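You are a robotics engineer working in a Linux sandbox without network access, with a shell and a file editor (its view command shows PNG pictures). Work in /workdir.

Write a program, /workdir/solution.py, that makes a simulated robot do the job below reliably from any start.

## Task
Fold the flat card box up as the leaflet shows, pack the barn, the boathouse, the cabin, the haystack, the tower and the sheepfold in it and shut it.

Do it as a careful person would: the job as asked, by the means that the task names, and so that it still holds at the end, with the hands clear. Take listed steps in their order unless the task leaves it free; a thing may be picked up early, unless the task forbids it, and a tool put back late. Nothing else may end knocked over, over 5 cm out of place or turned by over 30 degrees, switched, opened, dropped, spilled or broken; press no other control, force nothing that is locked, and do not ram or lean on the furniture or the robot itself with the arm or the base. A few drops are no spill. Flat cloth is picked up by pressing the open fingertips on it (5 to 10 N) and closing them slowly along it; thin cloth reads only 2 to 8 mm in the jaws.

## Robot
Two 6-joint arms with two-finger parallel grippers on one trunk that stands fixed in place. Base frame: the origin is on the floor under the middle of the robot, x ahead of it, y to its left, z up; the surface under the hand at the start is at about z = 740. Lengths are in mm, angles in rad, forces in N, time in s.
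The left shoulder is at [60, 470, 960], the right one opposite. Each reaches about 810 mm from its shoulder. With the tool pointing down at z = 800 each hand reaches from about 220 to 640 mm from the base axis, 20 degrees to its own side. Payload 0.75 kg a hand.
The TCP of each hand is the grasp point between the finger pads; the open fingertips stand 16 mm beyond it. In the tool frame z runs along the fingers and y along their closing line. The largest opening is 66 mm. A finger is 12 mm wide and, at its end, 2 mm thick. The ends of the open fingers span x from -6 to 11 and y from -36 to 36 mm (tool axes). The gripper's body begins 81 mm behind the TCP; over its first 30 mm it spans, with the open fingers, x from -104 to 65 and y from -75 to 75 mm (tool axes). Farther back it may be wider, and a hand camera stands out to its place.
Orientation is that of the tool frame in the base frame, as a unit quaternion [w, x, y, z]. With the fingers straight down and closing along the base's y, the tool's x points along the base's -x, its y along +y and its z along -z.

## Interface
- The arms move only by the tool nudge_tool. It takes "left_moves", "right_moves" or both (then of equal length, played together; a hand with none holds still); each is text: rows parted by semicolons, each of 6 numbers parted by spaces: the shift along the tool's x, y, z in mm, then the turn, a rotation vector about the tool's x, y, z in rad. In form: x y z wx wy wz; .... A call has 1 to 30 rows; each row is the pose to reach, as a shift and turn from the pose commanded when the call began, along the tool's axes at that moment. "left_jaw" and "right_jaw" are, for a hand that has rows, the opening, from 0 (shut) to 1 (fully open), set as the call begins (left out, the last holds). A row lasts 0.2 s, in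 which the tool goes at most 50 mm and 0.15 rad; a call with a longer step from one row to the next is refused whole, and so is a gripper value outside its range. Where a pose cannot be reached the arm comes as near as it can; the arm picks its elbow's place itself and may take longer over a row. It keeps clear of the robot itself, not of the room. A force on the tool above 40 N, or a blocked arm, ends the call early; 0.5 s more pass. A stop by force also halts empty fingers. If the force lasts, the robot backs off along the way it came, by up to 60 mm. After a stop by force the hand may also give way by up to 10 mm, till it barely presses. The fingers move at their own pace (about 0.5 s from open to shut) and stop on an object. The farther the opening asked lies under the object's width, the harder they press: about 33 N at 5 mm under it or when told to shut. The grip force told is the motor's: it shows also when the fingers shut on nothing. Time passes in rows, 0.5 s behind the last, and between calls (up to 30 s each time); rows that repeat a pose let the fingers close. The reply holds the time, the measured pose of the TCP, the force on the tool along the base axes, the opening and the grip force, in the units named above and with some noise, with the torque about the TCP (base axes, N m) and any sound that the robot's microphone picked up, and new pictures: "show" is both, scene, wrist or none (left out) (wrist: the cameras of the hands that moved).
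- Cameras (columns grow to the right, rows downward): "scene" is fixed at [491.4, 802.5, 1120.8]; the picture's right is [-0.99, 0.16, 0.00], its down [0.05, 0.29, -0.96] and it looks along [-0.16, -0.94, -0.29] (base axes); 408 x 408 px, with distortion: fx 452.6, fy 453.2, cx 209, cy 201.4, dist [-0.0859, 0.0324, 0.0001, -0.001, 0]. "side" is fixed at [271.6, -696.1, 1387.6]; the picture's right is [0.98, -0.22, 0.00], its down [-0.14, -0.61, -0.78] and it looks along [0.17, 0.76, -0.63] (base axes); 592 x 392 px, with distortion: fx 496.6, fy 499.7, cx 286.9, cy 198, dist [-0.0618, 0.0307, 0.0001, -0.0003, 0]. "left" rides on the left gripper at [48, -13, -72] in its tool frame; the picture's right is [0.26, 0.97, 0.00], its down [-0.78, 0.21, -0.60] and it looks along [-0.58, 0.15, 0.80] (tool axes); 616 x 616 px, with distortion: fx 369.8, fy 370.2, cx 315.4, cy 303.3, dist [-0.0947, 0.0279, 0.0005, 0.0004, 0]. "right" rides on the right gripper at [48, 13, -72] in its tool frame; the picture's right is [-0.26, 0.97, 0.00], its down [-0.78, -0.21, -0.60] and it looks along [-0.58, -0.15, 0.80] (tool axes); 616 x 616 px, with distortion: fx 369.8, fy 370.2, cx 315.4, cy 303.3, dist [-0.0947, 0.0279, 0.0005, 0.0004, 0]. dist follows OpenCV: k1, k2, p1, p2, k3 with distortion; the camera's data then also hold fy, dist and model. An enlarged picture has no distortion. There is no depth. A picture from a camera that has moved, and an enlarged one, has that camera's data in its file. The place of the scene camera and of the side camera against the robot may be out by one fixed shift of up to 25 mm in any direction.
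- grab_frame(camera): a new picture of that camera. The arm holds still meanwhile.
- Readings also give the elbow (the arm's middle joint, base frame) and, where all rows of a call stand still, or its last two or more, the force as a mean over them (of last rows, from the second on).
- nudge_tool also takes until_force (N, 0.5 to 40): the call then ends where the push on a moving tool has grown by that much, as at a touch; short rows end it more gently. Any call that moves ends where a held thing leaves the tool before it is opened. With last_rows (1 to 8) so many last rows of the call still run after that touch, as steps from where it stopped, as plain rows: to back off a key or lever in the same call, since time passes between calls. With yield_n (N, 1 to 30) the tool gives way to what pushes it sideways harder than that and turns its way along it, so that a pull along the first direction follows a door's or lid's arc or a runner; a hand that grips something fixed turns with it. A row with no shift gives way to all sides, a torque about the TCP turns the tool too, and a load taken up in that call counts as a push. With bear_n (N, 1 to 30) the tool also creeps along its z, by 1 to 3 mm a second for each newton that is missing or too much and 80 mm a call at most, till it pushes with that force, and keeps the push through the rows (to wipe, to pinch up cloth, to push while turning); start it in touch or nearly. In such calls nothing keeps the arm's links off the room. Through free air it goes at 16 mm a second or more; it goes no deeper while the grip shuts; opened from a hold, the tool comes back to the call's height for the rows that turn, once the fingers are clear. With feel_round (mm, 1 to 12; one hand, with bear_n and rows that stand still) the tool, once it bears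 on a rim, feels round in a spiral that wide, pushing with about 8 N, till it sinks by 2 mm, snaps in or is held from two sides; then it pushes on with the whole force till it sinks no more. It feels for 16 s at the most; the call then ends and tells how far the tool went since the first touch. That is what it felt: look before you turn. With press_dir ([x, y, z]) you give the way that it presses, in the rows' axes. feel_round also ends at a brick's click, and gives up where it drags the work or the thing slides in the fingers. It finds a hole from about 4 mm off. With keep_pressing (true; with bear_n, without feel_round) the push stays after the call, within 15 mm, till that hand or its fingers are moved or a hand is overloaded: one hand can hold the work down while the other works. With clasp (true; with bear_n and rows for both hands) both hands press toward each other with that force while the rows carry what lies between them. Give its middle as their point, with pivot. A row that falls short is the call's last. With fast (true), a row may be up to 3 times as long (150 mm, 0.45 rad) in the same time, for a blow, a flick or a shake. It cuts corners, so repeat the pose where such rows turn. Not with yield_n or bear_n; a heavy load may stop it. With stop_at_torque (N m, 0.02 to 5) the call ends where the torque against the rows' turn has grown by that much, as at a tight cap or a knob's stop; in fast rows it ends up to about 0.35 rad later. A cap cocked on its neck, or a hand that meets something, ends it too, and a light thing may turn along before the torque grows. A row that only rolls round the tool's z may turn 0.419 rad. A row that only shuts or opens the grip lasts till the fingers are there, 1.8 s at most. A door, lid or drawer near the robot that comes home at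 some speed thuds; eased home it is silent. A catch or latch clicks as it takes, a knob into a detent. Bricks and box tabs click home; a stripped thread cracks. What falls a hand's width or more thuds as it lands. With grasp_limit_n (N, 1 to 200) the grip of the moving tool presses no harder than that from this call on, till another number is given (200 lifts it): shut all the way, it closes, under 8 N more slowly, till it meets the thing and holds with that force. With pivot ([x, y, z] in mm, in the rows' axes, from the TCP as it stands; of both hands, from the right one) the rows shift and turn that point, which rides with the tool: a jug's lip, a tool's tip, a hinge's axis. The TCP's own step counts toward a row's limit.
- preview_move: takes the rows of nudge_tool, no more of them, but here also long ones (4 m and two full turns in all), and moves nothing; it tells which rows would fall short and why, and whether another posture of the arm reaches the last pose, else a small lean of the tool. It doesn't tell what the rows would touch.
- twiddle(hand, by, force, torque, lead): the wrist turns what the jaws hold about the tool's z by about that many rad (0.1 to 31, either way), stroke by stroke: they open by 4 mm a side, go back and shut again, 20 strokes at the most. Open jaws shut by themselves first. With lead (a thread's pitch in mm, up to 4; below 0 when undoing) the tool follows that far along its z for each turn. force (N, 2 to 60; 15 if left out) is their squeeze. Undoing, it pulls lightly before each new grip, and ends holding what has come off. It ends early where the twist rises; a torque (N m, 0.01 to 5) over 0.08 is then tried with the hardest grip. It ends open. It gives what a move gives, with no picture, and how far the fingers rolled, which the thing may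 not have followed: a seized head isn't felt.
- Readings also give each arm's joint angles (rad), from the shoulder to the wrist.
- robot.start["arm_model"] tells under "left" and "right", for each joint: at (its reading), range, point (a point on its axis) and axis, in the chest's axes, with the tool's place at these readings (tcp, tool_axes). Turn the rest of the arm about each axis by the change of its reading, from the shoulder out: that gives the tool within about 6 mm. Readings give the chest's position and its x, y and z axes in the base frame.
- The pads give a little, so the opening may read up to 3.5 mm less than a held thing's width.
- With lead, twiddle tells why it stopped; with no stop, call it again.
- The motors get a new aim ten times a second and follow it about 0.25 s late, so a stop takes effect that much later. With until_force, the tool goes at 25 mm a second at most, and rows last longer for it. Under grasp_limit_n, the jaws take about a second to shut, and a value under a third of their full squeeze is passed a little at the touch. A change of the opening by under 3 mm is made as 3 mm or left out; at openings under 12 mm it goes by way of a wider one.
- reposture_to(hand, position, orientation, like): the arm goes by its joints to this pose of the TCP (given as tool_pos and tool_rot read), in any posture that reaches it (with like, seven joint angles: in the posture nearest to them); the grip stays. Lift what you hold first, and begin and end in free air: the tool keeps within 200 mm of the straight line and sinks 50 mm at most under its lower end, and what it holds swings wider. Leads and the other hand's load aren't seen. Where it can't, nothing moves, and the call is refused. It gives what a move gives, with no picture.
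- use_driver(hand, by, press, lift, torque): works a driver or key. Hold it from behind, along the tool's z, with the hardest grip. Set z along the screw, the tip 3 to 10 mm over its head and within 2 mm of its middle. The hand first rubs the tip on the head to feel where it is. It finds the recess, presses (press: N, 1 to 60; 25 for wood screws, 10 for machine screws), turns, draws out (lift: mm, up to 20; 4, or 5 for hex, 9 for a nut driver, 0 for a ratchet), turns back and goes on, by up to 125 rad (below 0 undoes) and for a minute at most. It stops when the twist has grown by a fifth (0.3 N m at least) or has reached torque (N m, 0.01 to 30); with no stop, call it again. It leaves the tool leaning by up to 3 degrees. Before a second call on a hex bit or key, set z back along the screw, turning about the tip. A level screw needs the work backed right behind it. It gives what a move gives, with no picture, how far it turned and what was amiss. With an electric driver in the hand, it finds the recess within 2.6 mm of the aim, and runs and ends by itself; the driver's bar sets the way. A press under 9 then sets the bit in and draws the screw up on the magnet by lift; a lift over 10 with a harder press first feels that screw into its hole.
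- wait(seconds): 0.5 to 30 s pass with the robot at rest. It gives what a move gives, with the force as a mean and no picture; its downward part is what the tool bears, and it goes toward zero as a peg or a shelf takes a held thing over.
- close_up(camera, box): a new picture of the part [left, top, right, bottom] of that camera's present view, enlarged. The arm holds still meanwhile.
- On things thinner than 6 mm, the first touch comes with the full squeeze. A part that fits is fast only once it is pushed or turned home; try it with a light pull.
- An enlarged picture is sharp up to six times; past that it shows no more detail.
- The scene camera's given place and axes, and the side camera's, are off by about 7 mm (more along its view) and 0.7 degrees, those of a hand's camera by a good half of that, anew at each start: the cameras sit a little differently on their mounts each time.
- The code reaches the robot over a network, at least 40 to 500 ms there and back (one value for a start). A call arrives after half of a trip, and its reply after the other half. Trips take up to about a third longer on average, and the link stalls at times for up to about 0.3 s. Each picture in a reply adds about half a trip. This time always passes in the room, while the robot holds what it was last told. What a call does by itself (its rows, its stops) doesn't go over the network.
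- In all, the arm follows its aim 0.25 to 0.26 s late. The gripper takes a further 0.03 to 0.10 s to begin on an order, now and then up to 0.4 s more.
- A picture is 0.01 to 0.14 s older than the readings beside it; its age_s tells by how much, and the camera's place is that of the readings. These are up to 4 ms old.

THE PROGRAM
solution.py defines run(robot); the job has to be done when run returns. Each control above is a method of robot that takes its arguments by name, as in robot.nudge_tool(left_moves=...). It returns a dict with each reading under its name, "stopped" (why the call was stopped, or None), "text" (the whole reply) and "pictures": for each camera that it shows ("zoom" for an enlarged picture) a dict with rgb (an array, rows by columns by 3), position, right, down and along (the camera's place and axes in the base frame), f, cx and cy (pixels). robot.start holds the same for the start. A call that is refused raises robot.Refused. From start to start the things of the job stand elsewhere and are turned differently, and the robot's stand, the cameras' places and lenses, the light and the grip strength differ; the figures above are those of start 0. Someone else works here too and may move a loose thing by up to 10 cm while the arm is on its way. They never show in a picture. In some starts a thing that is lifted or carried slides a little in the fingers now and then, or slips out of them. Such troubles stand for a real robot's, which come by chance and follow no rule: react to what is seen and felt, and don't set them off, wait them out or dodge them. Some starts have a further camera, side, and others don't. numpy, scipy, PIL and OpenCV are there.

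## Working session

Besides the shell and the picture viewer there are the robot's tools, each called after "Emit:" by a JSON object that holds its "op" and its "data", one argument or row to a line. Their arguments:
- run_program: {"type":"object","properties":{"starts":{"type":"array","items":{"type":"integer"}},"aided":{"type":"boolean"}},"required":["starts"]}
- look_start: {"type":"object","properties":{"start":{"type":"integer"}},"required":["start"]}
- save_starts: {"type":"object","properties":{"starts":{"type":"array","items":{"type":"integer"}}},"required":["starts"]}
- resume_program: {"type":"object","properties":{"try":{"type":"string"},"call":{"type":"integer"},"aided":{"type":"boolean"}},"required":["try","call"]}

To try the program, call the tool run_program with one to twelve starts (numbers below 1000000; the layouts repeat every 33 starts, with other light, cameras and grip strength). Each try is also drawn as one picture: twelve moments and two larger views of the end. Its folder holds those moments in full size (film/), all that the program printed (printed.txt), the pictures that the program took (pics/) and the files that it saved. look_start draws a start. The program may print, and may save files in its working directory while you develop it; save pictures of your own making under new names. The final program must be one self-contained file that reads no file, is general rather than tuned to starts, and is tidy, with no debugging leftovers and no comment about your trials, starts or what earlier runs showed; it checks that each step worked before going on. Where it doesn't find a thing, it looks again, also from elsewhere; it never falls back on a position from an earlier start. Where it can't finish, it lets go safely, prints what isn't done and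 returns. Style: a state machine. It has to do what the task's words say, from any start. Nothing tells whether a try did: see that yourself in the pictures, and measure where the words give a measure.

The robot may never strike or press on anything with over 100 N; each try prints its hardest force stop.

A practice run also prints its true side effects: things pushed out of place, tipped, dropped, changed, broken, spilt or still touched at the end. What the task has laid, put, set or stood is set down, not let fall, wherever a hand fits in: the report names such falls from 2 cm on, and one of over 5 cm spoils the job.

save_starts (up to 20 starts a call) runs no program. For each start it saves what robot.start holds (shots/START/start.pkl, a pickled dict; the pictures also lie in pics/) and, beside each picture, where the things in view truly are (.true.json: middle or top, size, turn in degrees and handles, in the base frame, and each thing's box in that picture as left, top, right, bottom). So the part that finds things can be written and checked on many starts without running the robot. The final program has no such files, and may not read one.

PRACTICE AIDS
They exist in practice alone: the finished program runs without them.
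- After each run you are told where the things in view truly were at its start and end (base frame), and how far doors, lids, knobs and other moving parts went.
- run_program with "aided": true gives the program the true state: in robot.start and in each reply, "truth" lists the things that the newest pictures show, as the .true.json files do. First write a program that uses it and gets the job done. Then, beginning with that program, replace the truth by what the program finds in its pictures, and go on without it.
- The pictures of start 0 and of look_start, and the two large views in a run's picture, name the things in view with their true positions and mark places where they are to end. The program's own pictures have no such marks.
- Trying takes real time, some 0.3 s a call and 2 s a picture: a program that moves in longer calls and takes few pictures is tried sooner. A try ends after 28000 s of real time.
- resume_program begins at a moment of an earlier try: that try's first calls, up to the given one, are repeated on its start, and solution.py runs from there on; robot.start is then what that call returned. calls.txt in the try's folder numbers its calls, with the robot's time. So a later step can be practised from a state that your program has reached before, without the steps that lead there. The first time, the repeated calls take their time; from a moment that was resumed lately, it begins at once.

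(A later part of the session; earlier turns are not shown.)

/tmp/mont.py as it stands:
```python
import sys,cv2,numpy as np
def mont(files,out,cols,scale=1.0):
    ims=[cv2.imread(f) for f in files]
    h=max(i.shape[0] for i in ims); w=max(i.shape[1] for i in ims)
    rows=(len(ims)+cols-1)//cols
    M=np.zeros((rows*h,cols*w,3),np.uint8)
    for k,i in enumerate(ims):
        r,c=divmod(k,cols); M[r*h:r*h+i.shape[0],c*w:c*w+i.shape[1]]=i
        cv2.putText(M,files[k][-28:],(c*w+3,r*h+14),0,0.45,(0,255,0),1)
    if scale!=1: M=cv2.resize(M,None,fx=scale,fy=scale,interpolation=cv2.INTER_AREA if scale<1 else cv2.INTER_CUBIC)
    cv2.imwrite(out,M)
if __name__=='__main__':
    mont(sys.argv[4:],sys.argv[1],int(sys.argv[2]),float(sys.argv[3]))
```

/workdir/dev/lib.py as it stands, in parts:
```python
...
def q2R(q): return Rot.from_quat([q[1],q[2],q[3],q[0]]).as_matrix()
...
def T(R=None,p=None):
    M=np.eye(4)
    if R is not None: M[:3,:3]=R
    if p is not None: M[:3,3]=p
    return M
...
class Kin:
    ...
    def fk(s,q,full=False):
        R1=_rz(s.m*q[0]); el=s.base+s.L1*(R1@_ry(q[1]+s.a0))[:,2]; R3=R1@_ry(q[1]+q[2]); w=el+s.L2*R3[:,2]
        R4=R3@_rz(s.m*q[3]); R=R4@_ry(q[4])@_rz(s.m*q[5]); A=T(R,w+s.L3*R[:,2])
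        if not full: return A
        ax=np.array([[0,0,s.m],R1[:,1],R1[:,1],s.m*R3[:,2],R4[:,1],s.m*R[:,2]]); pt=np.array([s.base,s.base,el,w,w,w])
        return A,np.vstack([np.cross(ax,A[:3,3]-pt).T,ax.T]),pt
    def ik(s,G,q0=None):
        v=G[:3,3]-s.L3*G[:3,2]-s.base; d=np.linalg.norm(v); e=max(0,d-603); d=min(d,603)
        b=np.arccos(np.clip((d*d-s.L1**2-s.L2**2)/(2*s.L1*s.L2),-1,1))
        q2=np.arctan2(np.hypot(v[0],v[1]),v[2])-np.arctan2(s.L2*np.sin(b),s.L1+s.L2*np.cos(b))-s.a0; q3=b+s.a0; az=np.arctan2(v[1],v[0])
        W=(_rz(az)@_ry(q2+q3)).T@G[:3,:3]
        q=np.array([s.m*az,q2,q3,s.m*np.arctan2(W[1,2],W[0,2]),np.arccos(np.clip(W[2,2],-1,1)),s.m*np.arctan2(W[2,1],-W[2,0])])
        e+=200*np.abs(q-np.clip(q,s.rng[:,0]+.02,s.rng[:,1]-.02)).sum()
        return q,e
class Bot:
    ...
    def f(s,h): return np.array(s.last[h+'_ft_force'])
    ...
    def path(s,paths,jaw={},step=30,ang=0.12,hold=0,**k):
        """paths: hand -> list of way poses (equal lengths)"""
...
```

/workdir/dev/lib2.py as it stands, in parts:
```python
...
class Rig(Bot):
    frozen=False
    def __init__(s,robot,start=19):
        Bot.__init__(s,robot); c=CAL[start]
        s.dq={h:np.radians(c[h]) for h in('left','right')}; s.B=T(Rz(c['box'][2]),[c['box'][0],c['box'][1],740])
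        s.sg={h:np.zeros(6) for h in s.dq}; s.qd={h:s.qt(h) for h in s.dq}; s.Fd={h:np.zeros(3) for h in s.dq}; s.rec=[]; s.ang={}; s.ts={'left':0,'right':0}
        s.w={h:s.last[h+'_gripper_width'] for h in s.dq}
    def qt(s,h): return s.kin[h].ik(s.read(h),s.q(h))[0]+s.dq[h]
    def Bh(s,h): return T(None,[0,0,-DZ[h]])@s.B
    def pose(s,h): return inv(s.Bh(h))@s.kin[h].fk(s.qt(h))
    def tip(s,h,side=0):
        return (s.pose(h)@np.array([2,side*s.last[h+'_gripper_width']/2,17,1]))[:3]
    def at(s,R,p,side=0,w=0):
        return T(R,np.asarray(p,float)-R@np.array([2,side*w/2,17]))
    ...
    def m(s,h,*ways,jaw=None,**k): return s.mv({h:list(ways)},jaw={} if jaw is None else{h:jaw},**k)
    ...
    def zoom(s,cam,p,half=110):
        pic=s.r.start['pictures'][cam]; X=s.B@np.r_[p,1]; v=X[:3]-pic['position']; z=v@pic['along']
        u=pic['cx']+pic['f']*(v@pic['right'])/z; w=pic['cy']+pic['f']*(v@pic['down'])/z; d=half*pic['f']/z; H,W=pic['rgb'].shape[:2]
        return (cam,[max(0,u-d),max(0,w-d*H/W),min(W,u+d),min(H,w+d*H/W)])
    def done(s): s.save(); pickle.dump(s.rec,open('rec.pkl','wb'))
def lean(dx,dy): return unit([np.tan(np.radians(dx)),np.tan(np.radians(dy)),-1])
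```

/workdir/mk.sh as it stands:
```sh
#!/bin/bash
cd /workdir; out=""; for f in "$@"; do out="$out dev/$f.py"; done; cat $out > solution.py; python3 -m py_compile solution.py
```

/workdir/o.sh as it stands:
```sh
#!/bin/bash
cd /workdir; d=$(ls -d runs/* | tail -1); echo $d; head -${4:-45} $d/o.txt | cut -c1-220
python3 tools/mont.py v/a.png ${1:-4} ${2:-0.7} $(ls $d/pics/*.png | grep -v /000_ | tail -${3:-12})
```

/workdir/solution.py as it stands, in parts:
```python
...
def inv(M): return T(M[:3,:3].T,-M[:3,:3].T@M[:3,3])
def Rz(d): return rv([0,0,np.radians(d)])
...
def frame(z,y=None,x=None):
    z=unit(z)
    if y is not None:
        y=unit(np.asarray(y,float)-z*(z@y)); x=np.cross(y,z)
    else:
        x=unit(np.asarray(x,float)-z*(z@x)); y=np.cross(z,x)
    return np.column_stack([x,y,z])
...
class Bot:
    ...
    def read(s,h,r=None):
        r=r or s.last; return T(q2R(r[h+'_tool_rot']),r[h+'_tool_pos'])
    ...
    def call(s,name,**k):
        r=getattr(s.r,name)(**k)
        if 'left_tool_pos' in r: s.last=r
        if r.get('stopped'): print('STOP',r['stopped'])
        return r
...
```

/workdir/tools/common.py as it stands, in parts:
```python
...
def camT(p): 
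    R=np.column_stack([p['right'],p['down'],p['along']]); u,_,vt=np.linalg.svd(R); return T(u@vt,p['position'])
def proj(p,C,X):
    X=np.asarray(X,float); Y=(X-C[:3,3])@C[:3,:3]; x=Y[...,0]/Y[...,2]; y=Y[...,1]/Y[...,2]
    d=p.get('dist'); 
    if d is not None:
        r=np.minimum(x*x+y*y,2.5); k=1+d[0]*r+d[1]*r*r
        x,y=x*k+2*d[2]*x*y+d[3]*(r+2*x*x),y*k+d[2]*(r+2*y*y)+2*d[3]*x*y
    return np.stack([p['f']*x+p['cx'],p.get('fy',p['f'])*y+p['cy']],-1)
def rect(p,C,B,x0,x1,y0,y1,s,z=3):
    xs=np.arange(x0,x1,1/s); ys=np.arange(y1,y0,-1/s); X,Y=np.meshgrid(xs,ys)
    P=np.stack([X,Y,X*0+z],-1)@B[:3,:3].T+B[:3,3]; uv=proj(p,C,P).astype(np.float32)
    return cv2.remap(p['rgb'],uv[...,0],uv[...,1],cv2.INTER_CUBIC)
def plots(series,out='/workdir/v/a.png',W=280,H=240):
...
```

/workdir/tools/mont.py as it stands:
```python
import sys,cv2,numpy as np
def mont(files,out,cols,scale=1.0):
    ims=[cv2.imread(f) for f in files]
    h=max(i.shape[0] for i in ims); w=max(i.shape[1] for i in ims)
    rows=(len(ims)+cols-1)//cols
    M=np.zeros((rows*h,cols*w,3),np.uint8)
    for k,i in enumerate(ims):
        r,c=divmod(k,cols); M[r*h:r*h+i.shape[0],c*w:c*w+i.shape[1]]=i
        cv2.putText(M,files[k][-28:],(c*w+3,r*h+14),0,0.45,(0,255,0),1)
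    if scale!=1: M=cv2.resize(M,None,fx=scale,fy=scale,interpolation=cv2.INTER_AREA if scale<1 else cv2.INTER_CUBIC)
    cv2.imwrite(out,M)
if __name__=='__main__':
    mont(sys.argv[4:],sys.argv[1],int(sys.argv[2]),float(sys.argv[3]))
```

View /workdir/v/a.png

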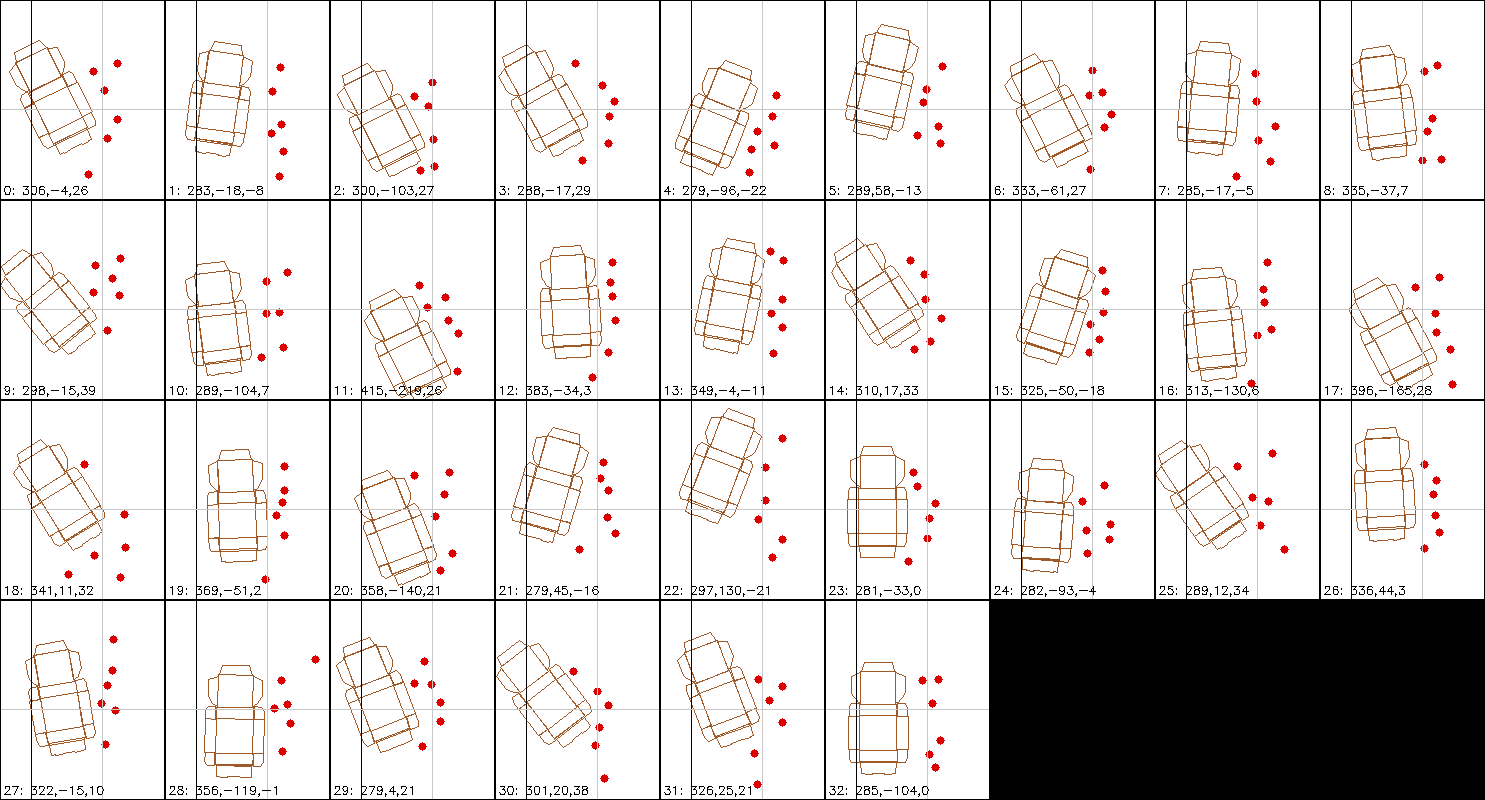

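```bash
cd /workdir && python3 - <<'E'
import pickle,numpy as np,cv2,sys
sys.path.insert(0,'tools')
from common import *
ims=[]
for s,c in((0,'scene'),(9,'scene'),(22,'scene'),(19,'side'),(9,'side'),(22,'side')):
    p=pickle.load(open(f'shots/{s}/start.pkl','rb'))['pictures'][c]; C=camT(p); im=np.ascontiguousarray((255*(p['rgb'][...,::-1]/255.)**0.6).astype(np.uint8))
    print(s,c,np.round(p['position']))
    for (x,z,col) in((190,890,(0,0,255)),(160,833,(0,255,0))):
        uv=proj(p,C,[[x,y,z] for y in range(-600,601,50)]); d=(np.array([[x,y,z] for y in range(-600,601,50)])-C[:3,3])@C[:3,2]
        for (u,v),dd in zip(uv,d):
            if dd>100: cv2.circle(im,(int(u),int(v)),2,col,-1)
    ims.append(cv2.resize(im,(int(im.shape[1]*400/im.shape[0]),400)))
rows=[np.hstack(ims[:3]),np.hstack(ims[3:])]; W=max(r.shape[1] for r in rows)
cv2.imwrite('v/a.png',np.vstack([np.pad(r,((0,0),(0,W-r.shape[1]),(0,0))) for r in rows]))
E
```

```text
0 scene [ 491.  802. 1121.]
9 scene [ 614. -668. 1180.]
22 scene [ 196. -690. 1151.]
19 side [ 700.  353. 1481.]
9 side [ 241.  176. 1718.]
22 side [ 669. 1007. 1616.]
```

View /workdir/v/a.png

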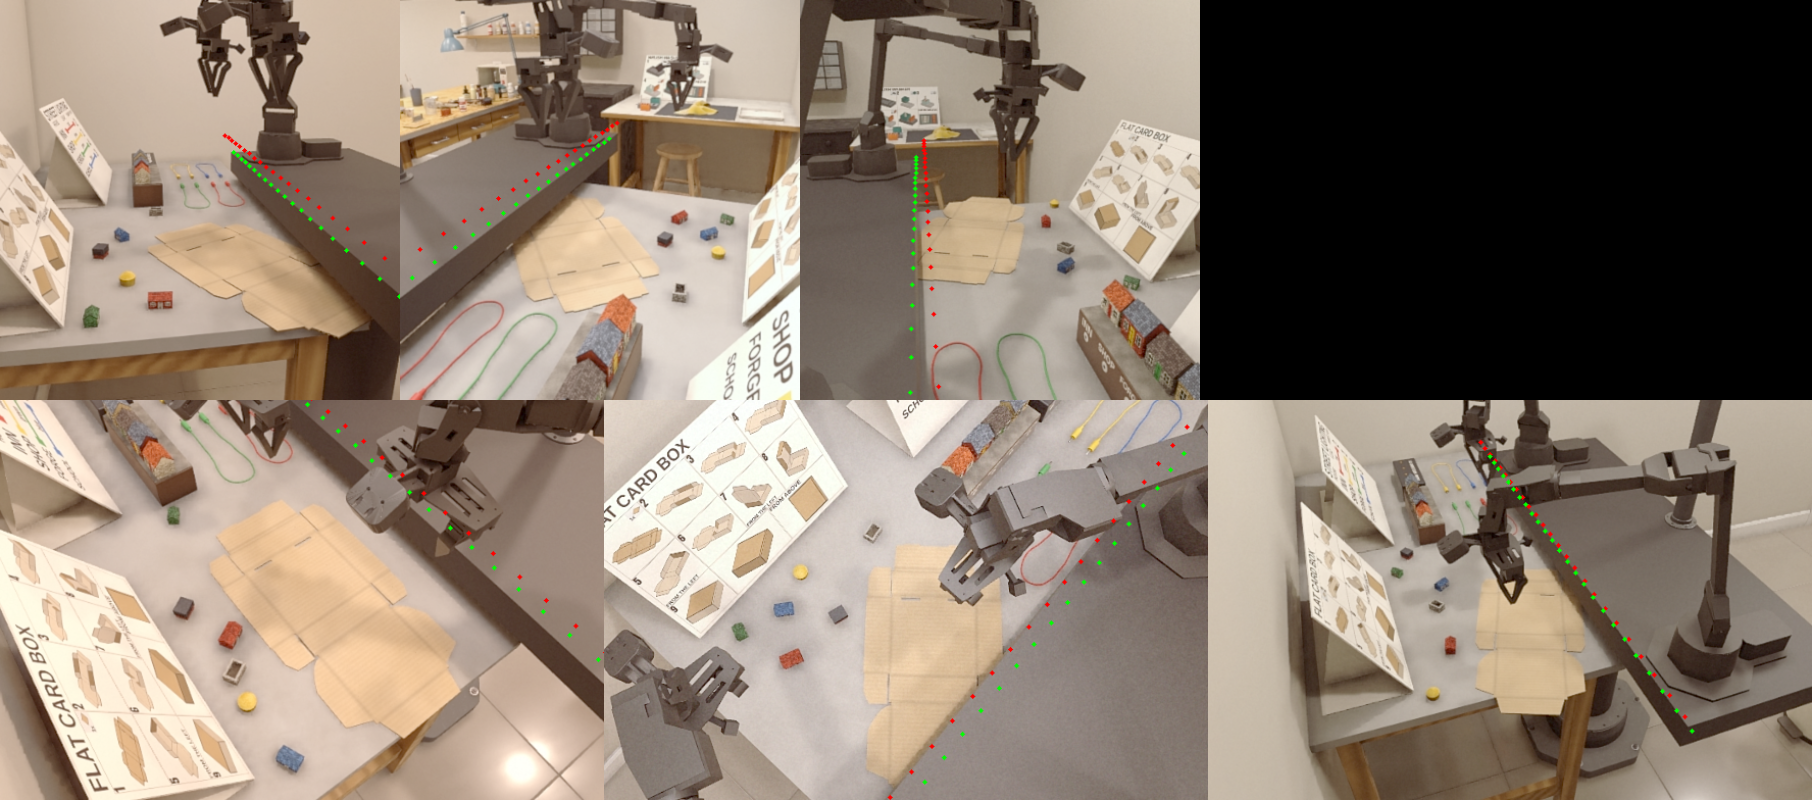

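```bash
cd /workdir && python3 - <<'E'
import pickle,numpy as np,cv2,sys
sys.path.insert(0,'tools')
from common import *
ims=[]
for s in range(33):
    P=pickle.load(open(f'shots/{s}/start.pkl','rb'))['pictures']; best=None
    for c in('side','scene'):
        p=P[c]; C=camT(p); im=rect(p,C,np.eye(4),100,800,-520,480,0.24,740); sc=(im.sum(2)>0).mean()*(1.3 if c=='side' else 1)
        if best is None: best=im
        else: best=np.where((best.sum(2)>0)[...,None],best,im)
    im=np.ascontiguousarray((255*(best[...,::-1]/255.)**0.7).astype(np.uint8)); f=lambda x,y:(int((x-100)*.24),int((480-y)*.24))
    cv2.rectangle(im,f(200,310),f(520,-182),(255,0,0)); cv2.putText(im,str(s),(3,14),0,0.5,(0,255,0)); ims.append(im)
ims+=[ims[0]*0]*3
cv2.imwrite('v/a.png',np.vstack([np.hstack(ims[i:i+9]) for i in range(0,36,9)]))
E
```

```text
(no output)
```

View /workdir/v/a.png

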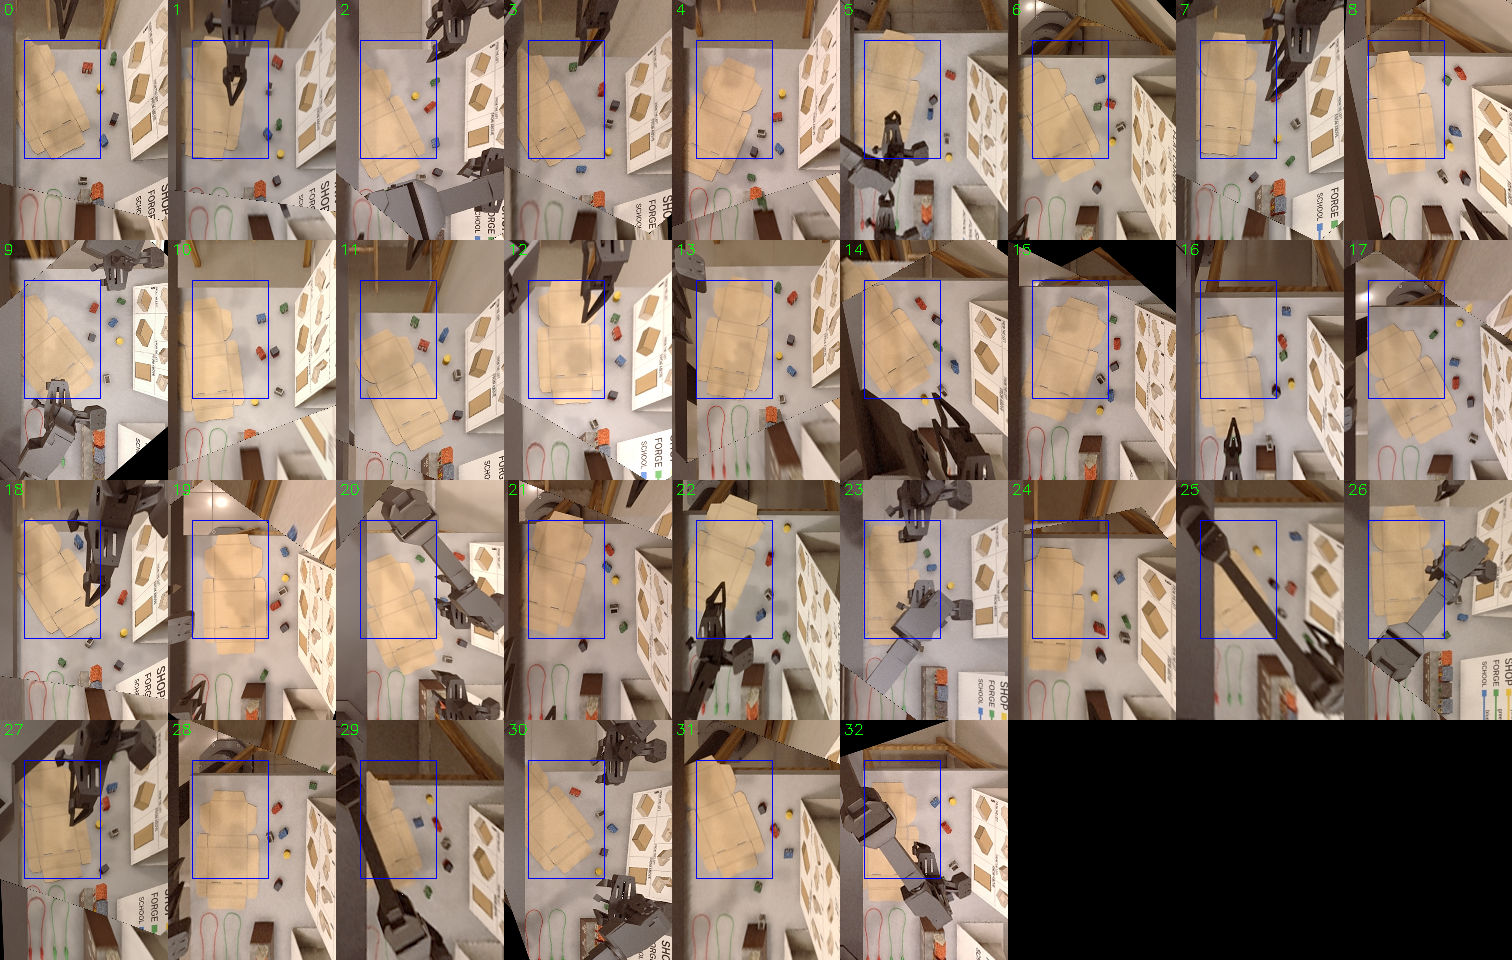

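```bash
cd /workdir
cat > /tmp/kp.py <<'E'
import sys,glob; sys.path.insert(0,'/workdir/tools')
from common import *
st=pickle.load(open('/workdir/shots/19/start.pkl','rb')); K={h:Kin(st['arm_model'][h]) for h in('left','right')}
D=[]
for f in sorted(glob.glob('/workdir/runs/01[4-9]*/rec.pkl')):
    for cmd,qd,r in pickle.load(open(f,'rb')):
        for h in K:
            A=T(q2R(r[h+'_tool_rot']),r[h+'_tool_pos']); q,_=K[h].ik(A); qc,_=K[h].ik(cmd[h]); Jm=K[h].fk(q,True)[1]
            tau=-(Jm[:3].T@np.array(r[h+'_ft_force'])/1000+Jm[3:].T@np.array(r[h+'_torque']))
            D.append(np.r_[np.degrees(qc-q),tau])
D=np.array(D); print(len(D))
for j in range(6):
    a=np.polyfit(np.radians(D[:,j]),D[:,6+j],1); print(j,a.round(2),np.std(D[:,6+j]-np.polyval(a,np.radians(D[:,j]))).round(3))
plots([(D[:,j],D[:,6+j]) for j in range(6)],W=250)
E
python3 /tmp/kp.py
```

```text
262
0 [156.9  -0.3] 0.509
1 [165.8   3.2] 2.417
2 [286.9  -0.1] 1.4
3 [78.3 -0.2] 0.3
4 [114.2   0.5] 0.685
5 [ 9. -0.] 0.057
```

View /workdir/v/a.png

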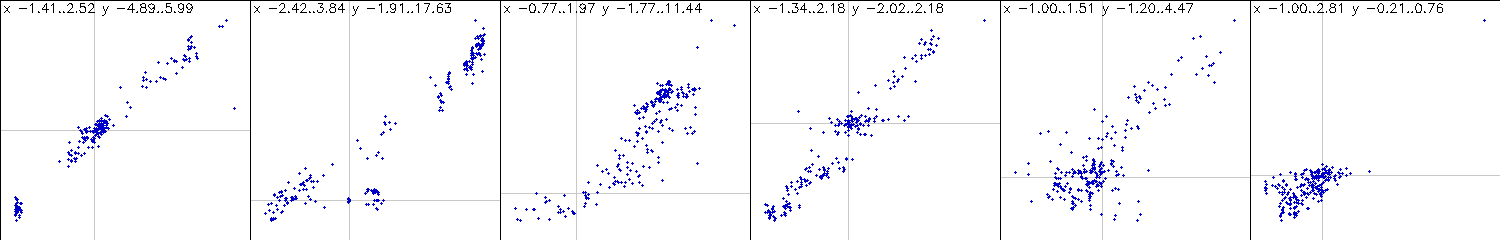

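```bash
cd /workdir && cat > tools/clear.py <<'E'
"""clearance model of the gripper (dev only)"""
import numpy as np
from scipy.spatial import cKDTree
def boxpts(x,y,z,d=9):
    g=[np.linspace(a,b,max(2,int((b-a)/d)+1)) for a,b in(x,y,z)]; P=np.stack(np.meshgrid(*g,indexing='ij'),-1); m=np.ones(P.shape[:3],bool); m[1:-1,1:-1,1:-1]=False
    return P[m]
BODY=np.vstack([boxpts((-35,25),(-78,78),(-105,-72)),boxpts((-32,32),(-35,35),(-215,-97)),boxpts((25,65),(-22,22),(-95,-66)),boxpts((-120,-60),(-30,30),(-135,-90)),boxpts((-60,-35),(-15,15),(-125,-100))])
def finger():
    P=[]
    for z in np.arange(17,-72,-4.):
        s=min(17-z,65)/65; x0,x1=-3.5-28.5*s,7+18*s; t=2+25*min(17-z,52)/52; u=min(17-z,52)*0.07
        P+=[(x,y,z) for x in np.linspace(x0,x1,5) for y in(u,t)]
    return np.array(P)
FING=finger()
def fingers(w): return np.vstack([(FING+[0,w/2,0]),(FING+[0,w/2,0])*[1,-1,1]])
def hand(A,w,pt):
    P=np.vstack([fingers(w),BODY])@A[:3,:3].T+A[:3,3]; el,wr=pt[2],pt[3]; ax=(wr-el)/300; a=np.cross(ax,[0,0,1.]); a/=np.linalg.norm(a); b=np.cross(ax,a)
    F=np.array([el+ax*s+28*(np.cos(t)*a+np.sin(t)*b) for s in np.arange(0,320,15) for t in np.arange(0,6.2,0.785)])
    return np.vstack([P,F])
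NF=2*len(FING)
def plate(P): return np.linalg.norm(np.stack([np.maximum(P[:,0]-180,0),np.maximum(np.maximum(P[:,2]-833,788-P[:,2]),0)],1),axis=1).min()
def between(P,Q): return cKDTree(P).query(Q)[0].min()
E
cat > tools/dry.py <<'E'
"""dry run of solution.py's experiment: reach and clearances"""
import sys,pickle,os; sys.path.insert(0,'/workdir/tools'); os.chdir('/tmp')
import numpy as np, clear
src=open('/workdir/solution.py').read(); G={}; exec(src,G); Rig=G['Rig']
class Fake:
    start=pickle.load(open('/workdir/shots/19/start.pkl','rb'))
W={}; worst={}
def path(s,paths,jaw={},**k):
    for h in jaw: W[h]=jaw[h]*66
    for h in paths: s.cmd[h]=paths[h][-1]
    return {}
op=Rig.plan
def plan(s,h,poses,forces):
    o='left' if h=='right' else 'right'; Ao,_,po=s.kin[o].fk(s.qd[o],True); Q=clear.hand(Ao,W.get(o,66),po)
    for P in poses[::2]+poses[-1:]:
        q,e=s.kin[h].ik(s.Bh(h)@P); A,_,pt=s.kin[h].fk(q,True); X=clear.hand(A,W.get(h,66),pt)
        for k,v in(('hands',clear.between(X,Q)),('plate',clear.plate(X)),('table',X[clear.NF:,2].min()-740),('reach',603-np.linalg.norm(pt[3]-pt[1])),('q5',105-np.degrees(q[4])),('q5lo',np.degrees(q[4])),('q46',175-np.degrees(np.abs(q[[3,5]]).max()))): worst[k]=min(worst.get(k,999),v)
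    return op(s,h,poses,forces)
def look(s,*a,tag='',**k):
    if worst: print('%-10s'%tag,' '.join('%s %.0f'%kv for kv in worst.items()))
    worst.clear()
Rig.path=path; Rig.plan=plan; Rig.look=look; Rig.dry=True; Rig.done=lambda s:None; Rig.call=lambda s,*a,**k:{}; Rig.snap=lambda s,*a,**k:{}
Rig.pose=lambda s,h:G['inv'](s.Bh(h))@s.kin[h].fk(s.qd[h]); Rig.wid=lambda s,h:W.get(h,66)
G['run'](Fake()); look(None,tag='end')
E
python3 - <<'E'
s=open('/workdir/dev/lib2.py').read()
s=s.replace("    frozen=False\n","    frozen=False; dry=False\n    def wid(s,h): return s.last[h+'_gripper_width']\n")
s=s.replace("side*s.last[h+'_gripper_width']/2","side*s.wid(h)/2")
open('/workdir/dev/lib2.py','w').write(s)
E
cat > dev/ops.py <<'E'
def tool(z,cam):
    """fingers along z, own camera towards cam"""
    return frame(z,x=cam)
def hold(b,h,p,R,F=(0,0,-20)):
    b.m(h,b.at(R,[p[0],p[1],70]),b.at(R,[p[0],p[1],12]),jaw=66); b.m(h,b.at(R,[p[0],p[1],4]),step=4)
    b.frozen=True; b.m(h,(b.at(R,[p[0],p[1],4]),[0,0,F[2]]),(b.at(R,[p[0],p[1],4]),F),step=4); b.frozen=False
def up(b,h,z=70):
    P=b.pose(h); b.m(h,P,step=5); P[2,3]+=z; b.m(h,P)
RH=tool(lean(0,-35),[0,1,0])
def drag(b,x,y,yaw=0):
    hold(b,'left',(0,20),RH,(0,0,-10)); G=inv(b.B)@T(Rz(yaw),[x,y,740]); P=G@b.pose('left'); d=G[:3,3]/np.linalg.norm(G[:3,3])
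    b.m('left',(P,[0,0,-10]+6*d),step=10)
    if b.dry: b.B=b.B@G
    up(b,'left',30)
def hook(b,h,hinge,out,L,F=10,top=28,tilt=15,cam=None):
    """crease the panel that reaches L from hinge along out"""
    out=np.array(out,float); z=np.array([0,0,1.]); hinge=np.array([hinge[0],hinge[1],0.]); t=np.radians(tilt)
    R=frame(-out*np.sin(t)-z*np.cos(t),x=cam); side=int(np.sign(R[:,1]@out)); b.ts[h]=side; at=lambda p:b.at(R,p,side,66)
    b.m(h,at(hinge+out*(L+10)+70*z),at(hinge+out*(L+6)+8*z),jaw=66); b.m(h,at(hinge+out*(L+5)),step=3); b.frozen=True
    b.m(h,(at(hinge+out*(L-.5)),-F*out),step=3); b.frozen=False; w=[]
    for a in np.radians(np.linspace(0,top,7)[1:]):
        u=out*np.cos(a)+z*np.sin(a); n=z*np.cos(a)-out*np.sin(a); w.append((at(hinge+(L-.5)*u),-F*u+min(4,a*12)*n))
    b.m(h,*w,step=3,hold=8); return R,side
def fold(b,h,hinge,out,L,R,side,a0,a1,r=37,Z='side'):
    out=np.array(out,float); z=np.array([0,0,1.]); hinge=np.array([hinge[0],hinge[1],1.5]); at=lambda p:b.at(R,p,side,66)
    U=lambda a:out*np.cos(np.radians(a))+z*np.sin(np.radians(a)); N=lambda a:U(a+90); dn=R[:,2]
    def P(a):
        k=np.clip((a-45)/35,0,1); return (1-k)*(hinge+L*U(a)-1.5*N(a)+min(11,L*U(a)[2]-2)*dn)+k*(hinge+r*U(a)-1.5*N(a))
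    if a0<40: b.m(h,at(hinge+out*(L+12)+15*z),at(hinge+out*(L+6)+1*z),step=6)
    w=[(at(P(a)),4*N(a)-(3*U(a) if a<50 else 0)) for a in np.linspace(a0,a1,int((a1-a0)/7)+2)]
    b.m(h,*w,step=5,hold=2); b.look(Z,tag='push%d'%a1)
    b.m(h,at(P(a1-15)),at(P(a1-35)),step=5); b.look(Z,tag='rel')
E
cat > dev/e11.py <<'E'
def run(robot):
    b=Rig(robot); Z=b.zoom('side',[0,0,20],200)
    drag(b,385,-30); b.look('side',tag='drag')
    hold(b,'left',(20,30),RH,(-6,0,-20)); b.look('side',tag='hold'); Z=b.zoom('side',[-100,-30,20],100)
    R,sd=hook(b,'right',(-81.5,-45),(-1,0,0),49,cam=(0,1,0)); b.look(Z,tag='hook')
    fold(b,'right',(-81.5,-45),(-1,0,0),49,R,sd,12,90,Z=Z)
    for a in(100,110,120):
        fold(b,'right',(-81.5,-45),(-1,0,0),49,R,sd,a-40,a,Z=Z)
        if b.ang.get('LS',0)>84: break
    b.call('wait',seconds=30); b.look(Z,tag='wait')
    up(b,'right',100); b.m('right',b.at(tool(lean(0,20),(0,1,0)),[40,-120,120])); up(b,'left',30)
    drag(b,335,-30); b.look('side',tag='drag')
    hold(b,'left',(-12,30),RH,(6,0,-20)); b.look('side',tag='hold'); Z=b.zoom('side',[100,-30,20],100)
    R,sd=hook(b,'right',(81.5,-45),(1,0,0),49,cam=(0,1,0)); b.look(Z,tag='hook')
    fold(b,'right',(81.5,-45),(1,0,0),49,R,sd,12,108,Z=Z)
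    up(b,'right',100); up(b,'left',80); b.look('side',tag='end')
    b.done()
E
./mk.sh lib model lib2 ops e11 && python3 tools/dry.py
```

```text
drag       hands 52 plate 108 table 39 reach 100 q5 24 q5lo 28 q46 93
hold       hands 81 plate 135 table 39 reach 112 q5 67 q5lo 33 q46 93
hook       hands 39 plate 0 table 73 reach 115 q5 26 q5lo 40 q46 1
push90     hands 14 plate 0 table 75 reach 152 q5 59 q5lo 40 q46 1
rel        hands 14 plate 33 table 103 reach 155 q5 59 q5lo 44 q46 8
push100    hands 14 plate 35 table 104 reach 149 q5 59 q5lo 45 q46 8
rel        hands 14 plate 42 table 107 reach 152 q5 59 q5lo 45 q46 9
push110    hands 14 plate 43 table 108 reach 146 q5 59 q5lo 45 q46 10
rel        hands 14 plate 49 table 110 reach 148 q5 59 q5lo 46 q46 10
push120    hands 14 plate 51 table 107 reach 143 q5 59 q5lo 46 q46 11
rel        hands 14 plate 55 table 109 reach 146 q5 59 q5lo 46 q46 11
drag       hands 14 plate 55 table 39 reach 112 q5 45 q5lo 25 q46 11
hold       hands 88 plate 65 table 39 reach 160 q5 77 q5lo 23 q46 85
hook       hands 32 plate 199 table 73 reach 10 q5 9 q5lo 58 q46 43
push108    hands 14 plate 151 table 75 reach 13 q5 16 q5lo 77 q46 42
rel        hands 14 plate 156 table 109 reach 46 q5 24 q5lo 78 q46 42
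end        hands 14 plate 65 table 39 reach 31 q5 10 q5lo 23 q46 40
```

```bash
cd /workdir && sed -i 's/RH=tool(lean(0,-35)/RH=tool(lean(0,-40)/' dev/ops.py && sed -i 's/drag(b,385,-30)/drag(b,390,-30,8)/; s/(20,30),RH/(20,45),RH/; s/(-12,30),RH/(-12,45),RH/; s/49,cam=(0,1,0)); b.look(Z,tag=.hook.)\n    fold(b,.right.,(-81/X/' dev/e11.py && python3 - <<'E'
s=open('/workdir/dev/e11.py').read()
s=s.replace("(-1,0,0),49,cam=(0,1,0))","(-1,0,0),49,tilt=12,cam=(0,1,0))").replace(",-45)",",-50)")
open('/workdir/dev/e11.py','w').write(s)
E
./mk.sh lib model lib2 ops e11 && python3 tools/dry.py; sed -i 's/tilt=12,cam=(0,1,0)/tilt=12,cam=(0,-1,0)/' dev/e11.py; ./mk.sh lib model lib2 ops e11 && python3 tools/dry.py | head -5
```

```text
drag       hands 61 plate 108 table 31 reach 101 q5 24 q5lo 23 q46 82
hold       hands 99 plate 125 table 31 reach 145 q5 77 q5lo 25 q46 76
hook       hands 57 plate 14 table 76 reach 115 q5 26 q5lo 36 q46 17
push90     hands 44 plate 12 table 78 reach 155 q5 60 q5lo 37 q46 17
rel        hands 47 plate 48 table 106 reach 158 q5 61 q5lo 42 q46 23
push100    hands 38 plate 50 table 108 reach 151 q5 60 q5lo 42 q46 24
rel        hands 43 plate 56 table 111 reach 154 q5 60 q5lo 43 q46 25
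push110    hands 33 plate 58 table 111 reach 147 q5 60 q5lo 43 q46 25
rel        hands 37 plate 63 table 113 reach 150 q5 60 q5lo 44 q46 26
push120    hands 29 plate 65 table 110 reach 143 q5 60 q5lo 44 q46 26
rel        hands 32 plate 70 table 112 reach 146 q5 60 q5lo 44 q46 27
drag       hands 43 plate 70 table 31 reach 122 q5 46 q5lo 23 q46 27
hold       hands 108 plate 65 table 31 reach 173 q5 78 q5lo 24 q46 61
hook       hands 56 plate 200 table 73 reach 13 q5 10 q5lo 63 q46 44
push108    hands 32 plate 151 table 75 reach 17 q5 17 q5lo 77 q46 42
rel        hands 36 plate 156 table 109 reach 50 q5 25 q5lo 77 q46 42
end        hands 47 plate 65 table 31 reach 35 q5 11 q5lo 24 q46 41
drag       hands 61 plate 108 table 31 reach 101 q5 24 q5lo 23 q46 82
hold       hands 99 plate 125 table 31 reach 145 q5 77 q5lo 25 q46 76
hook       hands 35 plate 12 table 76 reach 110 q5 24 q5lo 37 q46 139
push90     hands 33 plate 10 table 78 reach 152 q5 60 q5lo 37 q46 143
rel        hands 33 plate 46 table 106 reach 155 q5 60 q5lo 42 q46 144Traceback (most recent call last):
  File "/workdir/tools/dry.py", line 24, in <module>
    G['run'](Fake()); look(None,tag='end')
    ~~~~~~~~^^^^^^^^
  File "<string>", line 249, in run
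  File "<string>", line 186, in m
  File "<string>", line 181, in mv
  File "/workdir/tools/dry.py", line 18, in plan
    return op(s,h,poses,forces)
  File "<string>", line 165, in plan
Unreachable: right [  3.4 -97.8 145.2] 16.7 [  41.1   19.8  101.3   14.3   38.3 -178.6]
```

```bash
cd /workdir && sed -i 's/tilt=12,cam=(0,-1,0)/tilt=12,cam=(0,1,0)/' dev/e11.py; ./mk.sh lib model lib2 ops e11
```

```text
(no output)
```

Emit:
{"op": "run_program", "data": {
  "starts": [19],
  "aided": true
}}

```text
start 19: the program ran to its end; ended at 154 s after 66 calls; force stops 0; side effects: none; picture: runs/020_start19/film.png
truly, at the start (base frame, mm): flat card box middle [369.0, -51.0, 741.0], turned 2.0 degrees; barn middle [539.0, -30.0, 752.0], turned 32.0 degrees; flat card box inside top [369.0, -49.0, 743.0], turned 2.0 degrees; boathouse middle [575.0, 189.0, 752.0], turned -65.0 degrees; cabin middle [493.0, -312.0, 751.0], turned 58.0 degrees; haystack middle [578.0, 82.0, 752.0], turned -3.0 degrees; tower middle [577.0, -117.0, 751.0], turned 35.0 degrees; sheepfold middle [568.0, 28.0, 748.0], turned -149.0 degrees; flat card box wall top middle [373.0, -180.0, 741.0], turned to -0.0 degrees (shut 90.0, open 0.0); flat card box front wall middle [372.0, -152.0, 741.0], turned to -0.0 degrees (shut 90.0, open 0.0); flat card box inner wall middle [373.0, -208.0, 741.0], turned to 0.0 degrees (shut 90.0, open 0.0); flat card box right front ear middle [478.0, -150.0, 741.0], turned to -0.0 degrees (shut 90.0, open 0.0); flat card box left front ear middle [266.0, -156.0, 741.0], turned to -0.0 degrees (shut 90.0, open 0.0); flat card box lid middle [363.0, 146.0, 741.0], turned to 0.0 degrees (shut 90.0, open 0.0); flat card box left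 lid wing middle [267.0, 147.0, 741.0], turned to 0.0 degrees (shut 90.0, open 0.0); flat card box back wall middle [366.0, 50.0, 741.0], turned to -0.0 degrees (shut 90.0, open 0.0)
truly, at the end (base frame, mm): flat card box middle [339.0, -34.0, 741.0], turned 1.0 degrees; barn middle [551.0, -27.0, 752.0], turned 22.0 degrees; flat card box inside top [339.0, -33.0, 743.0], turned 1.0 degrees; boathouse middle [575.0, 189.0, 752.0], turned -65.0 degrees; cabin middle [493.0, -312.0, 751.0], turned 58.0 degrees; haystack middle [578.0, 82.0, 752.0], turned -3.0 degrees; tower middle [577.0, -117.0, 751.0], turned 35.0 degrees; sheepfold middle [568.0, 28.0, 748.0], turned -149.0 degrees; flat card box back wall middle [337.0, 67.0, 742.0], turned to 0.0 degrees (shut 90.0, open 0.0); flat card box left back ear middle [245.0, 64.0, 764.0], turned to 0.0 degrees (shut 90.0, open 0.0); flat card box left side middle [248.0, -37.0, 764.0], turned to 65.7 degrees (shut 90.0, open 0.0); flat card box right back ear middle [432.0, 69.0, 762.0], turned to 0.0 degrees (shut 90.0, open 0.0); flat card box right side middle [435.0, -32.0, 762.0], turned to 54.8 degrees (shut 90.0, open 0.0); flat card box right front ear middle [437.0, -134.0, 762.0], turned to 0.0 degrees (shut 90.0, open 0.0); flat card box lid middle [334.0, 163.0, 742.0], turned to -0.0 degrees (shut 90.0, open 0.0); flat card box front wall middle [342.0, -136.0, 742.0], turned to 0.0 degrees (shut 90.0, open 0.0)
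truly, parts that move: flat card box wall top turns from 90 (shut) to 0 (open) degrees: -0 at the start, -0 to -0 on the way, -0 at the end; flat card box front wall turns from 90 (shut) to 0 (open) degrees: -0 at the start, -0 to -0 on the way, 0 at the end; flat card box inner wall turns from 90 (shut) to 0 (open) degrees: 0 at the start, 0 to 0 on the way, -0 at the end; flat card box right front ear turns from 90 (shut) to 0 (open) degrees: -0 at the start, -0 to -0 on the way, 0 at the end; flat card box left front ear turns from 90 (shut) to 0 (open) degrees: -0 at the start, -0 to -0 on the way, 0 at the end; flat card box lid turns from 90 (shut) to 0 (open) degrees: 0 at the start, 0 to 0 on the way, -0 at the end; flat card box left lid wing turns from 90 (shut) to 0 (open) degrees: 0 at the start, 0 to 0 on the way, 0 at the end; flat card box back wall turns from 90 (shut) to 0 (open) degrees: -0 at the start, -0 to -0 on the way, 0 at the end
```

```bash
cd /workdir && ./o.sh 4 0.5 16
```

```text
runs/020_start19
drag  | box [392.9 -30.3] 4.1 z 742.0 t 0 | L [ 6.  25.7 35.1] [ 2.8 -3.4 -2.2] R [ -23.2 -135.1  222.9] [-0.6 -0.3  0.3]
hold  | box [393.7 -31.3] 4.0 z 741.0 t 0 | L [21.5 45.5  5.6] [ 7.8  0.2 24.5] R [ -23.6 -134.1  222.9] [-0.4 -0.2  0.1]
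hook LS=19 | box [396.8 -30.6] 5.9 z 741.0 t 0 | L [20.2 45.2  5.6] [ 8.7  0.5 23.1] R [-126.9  -53.3   16.4] [-12.7  -3.3  -2.9]
push90 LS=87 | box [398.5 -29.9] 7.1 z 741.0 t 0 | L [19.7 44.8  5.6] [ 6.2  1.8 24.1] R [-83.9 -49.3  40.4] [-6.6 -2.4  1.1]
rel LS=54 | box [398.4 -29.8] 7.1 z 741.0 t 0 | L [19.7 44.8  5.7] [ 6.3  1.7 25.1] R [-106.4  -51.1   28.5] [ 2.1  3.8 -2. ]
push100 LS=101 | box [398.2 -30. ] 7.1 z 741.0 t 0 | L [19.7 44.9  5.6] [ 6.   1.7 24.2] R [-74.5 -52.6  37.7] [-5.6 -5.1  0.2]
rel LS=65 | box [398.3 -30.1] 7.1 z 741.0 t 0 | L [19.5 44.9  5.7] [ 6.2  1.4 25.2] R [-99.1 -51.   33. ] [ 1.2  3.5 -2.7]
push110 LS=113 | box [398.  -30.1] 7.1 z 741.0 t 0 | L [19.7 45.1  5.7] [ 5.9  2.  23.7] R [-67.4 -52.6  36.5] [-5.6 -4.4  2.3]
rel LS=74 | box [397.8 -30.1] 7.0 z 741.0 t 0 | L [19.7 45.1  5.8] [ 5.3  1.8 24.7] R [-91.8 -51.   34.6] [ 1.4  5.  -1.8]
push120 LS=121 | box [397.9 -30.1] 7.0 z 741.0 t 0 | L [19.4 45.   5.7] [ 5.7  1.9 23.8] R [-62.8 -53.1  33.9] [-5.1 -4.9  2.2]
rel LS=82 | box [397.5 -30. ] 7.1 z 741.0 t 0 | L [19.8 44.9  5.7] [ 5.1  2.9 25.2] R [-86.4 -50.7  35.8] [ 1.9  4.1 -2.1]
wait LS=84 | box [396. -31.] 6.9 z 741.0 t 0 | L [19.2 44.9  5.6] [ 3.7  2.2 25.1] R [-85.6 -49.7  40. ] [-1.1  0.3 -2. ]
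drag LS=66 | box [338.4 -32.7] 3.2 z 742.0 t 0 | L [-10.   19.6  34.3] [ 1.7 -3.7 -3. ] R [  72.5 -121.2  120. ] [-0.5 -0.9  2.4]
hold LS=66 | box [338.6 -33.2] 3.3 z 741.0 t 0 | L [-9.2 45.   4.9] [-3.8 -5.6 19.1] R [  71.9 -120.9  119.5] [-0.4 -0.9  0.6]
hook LS=66 RS=5 | box [337.7 -33.4] 2.4 z 741.0 t 0 | L [-9.1 45.5  4.9] [-6.3 -3.4 22.3] R [106.3 -33.5  19.8] [ 4.9  4.6 -1.3]
push108 LS=66 RS=106 | box [336.8 -34.2] 1.4 z 741.0 t 0 | L [-8.8 46.1  4.9] [-6.2 -2.  21.5] R [ 72.5 -46.1  40.2] [6.5 5.1 1.2]
rel LS=66 RS=72 | box [336.8 -34.2] 1.4 z 741.0 t 0 | L [-8.7 46.2  4.9] [-5.6 -2.5 20.7] R [ 94.7 -51.5  35.9] [-2.9 -4.7  1.1]
end LS=66 RS=55 | box [339.1 -34.3] 1.4 z 741.0 t 0 | L [-9.5 47.2 85.2] [-0.5 -0.3 -2.3] R [ 94.6 -52.9 137.3] [ 0.6  0.7 -2. ]
```

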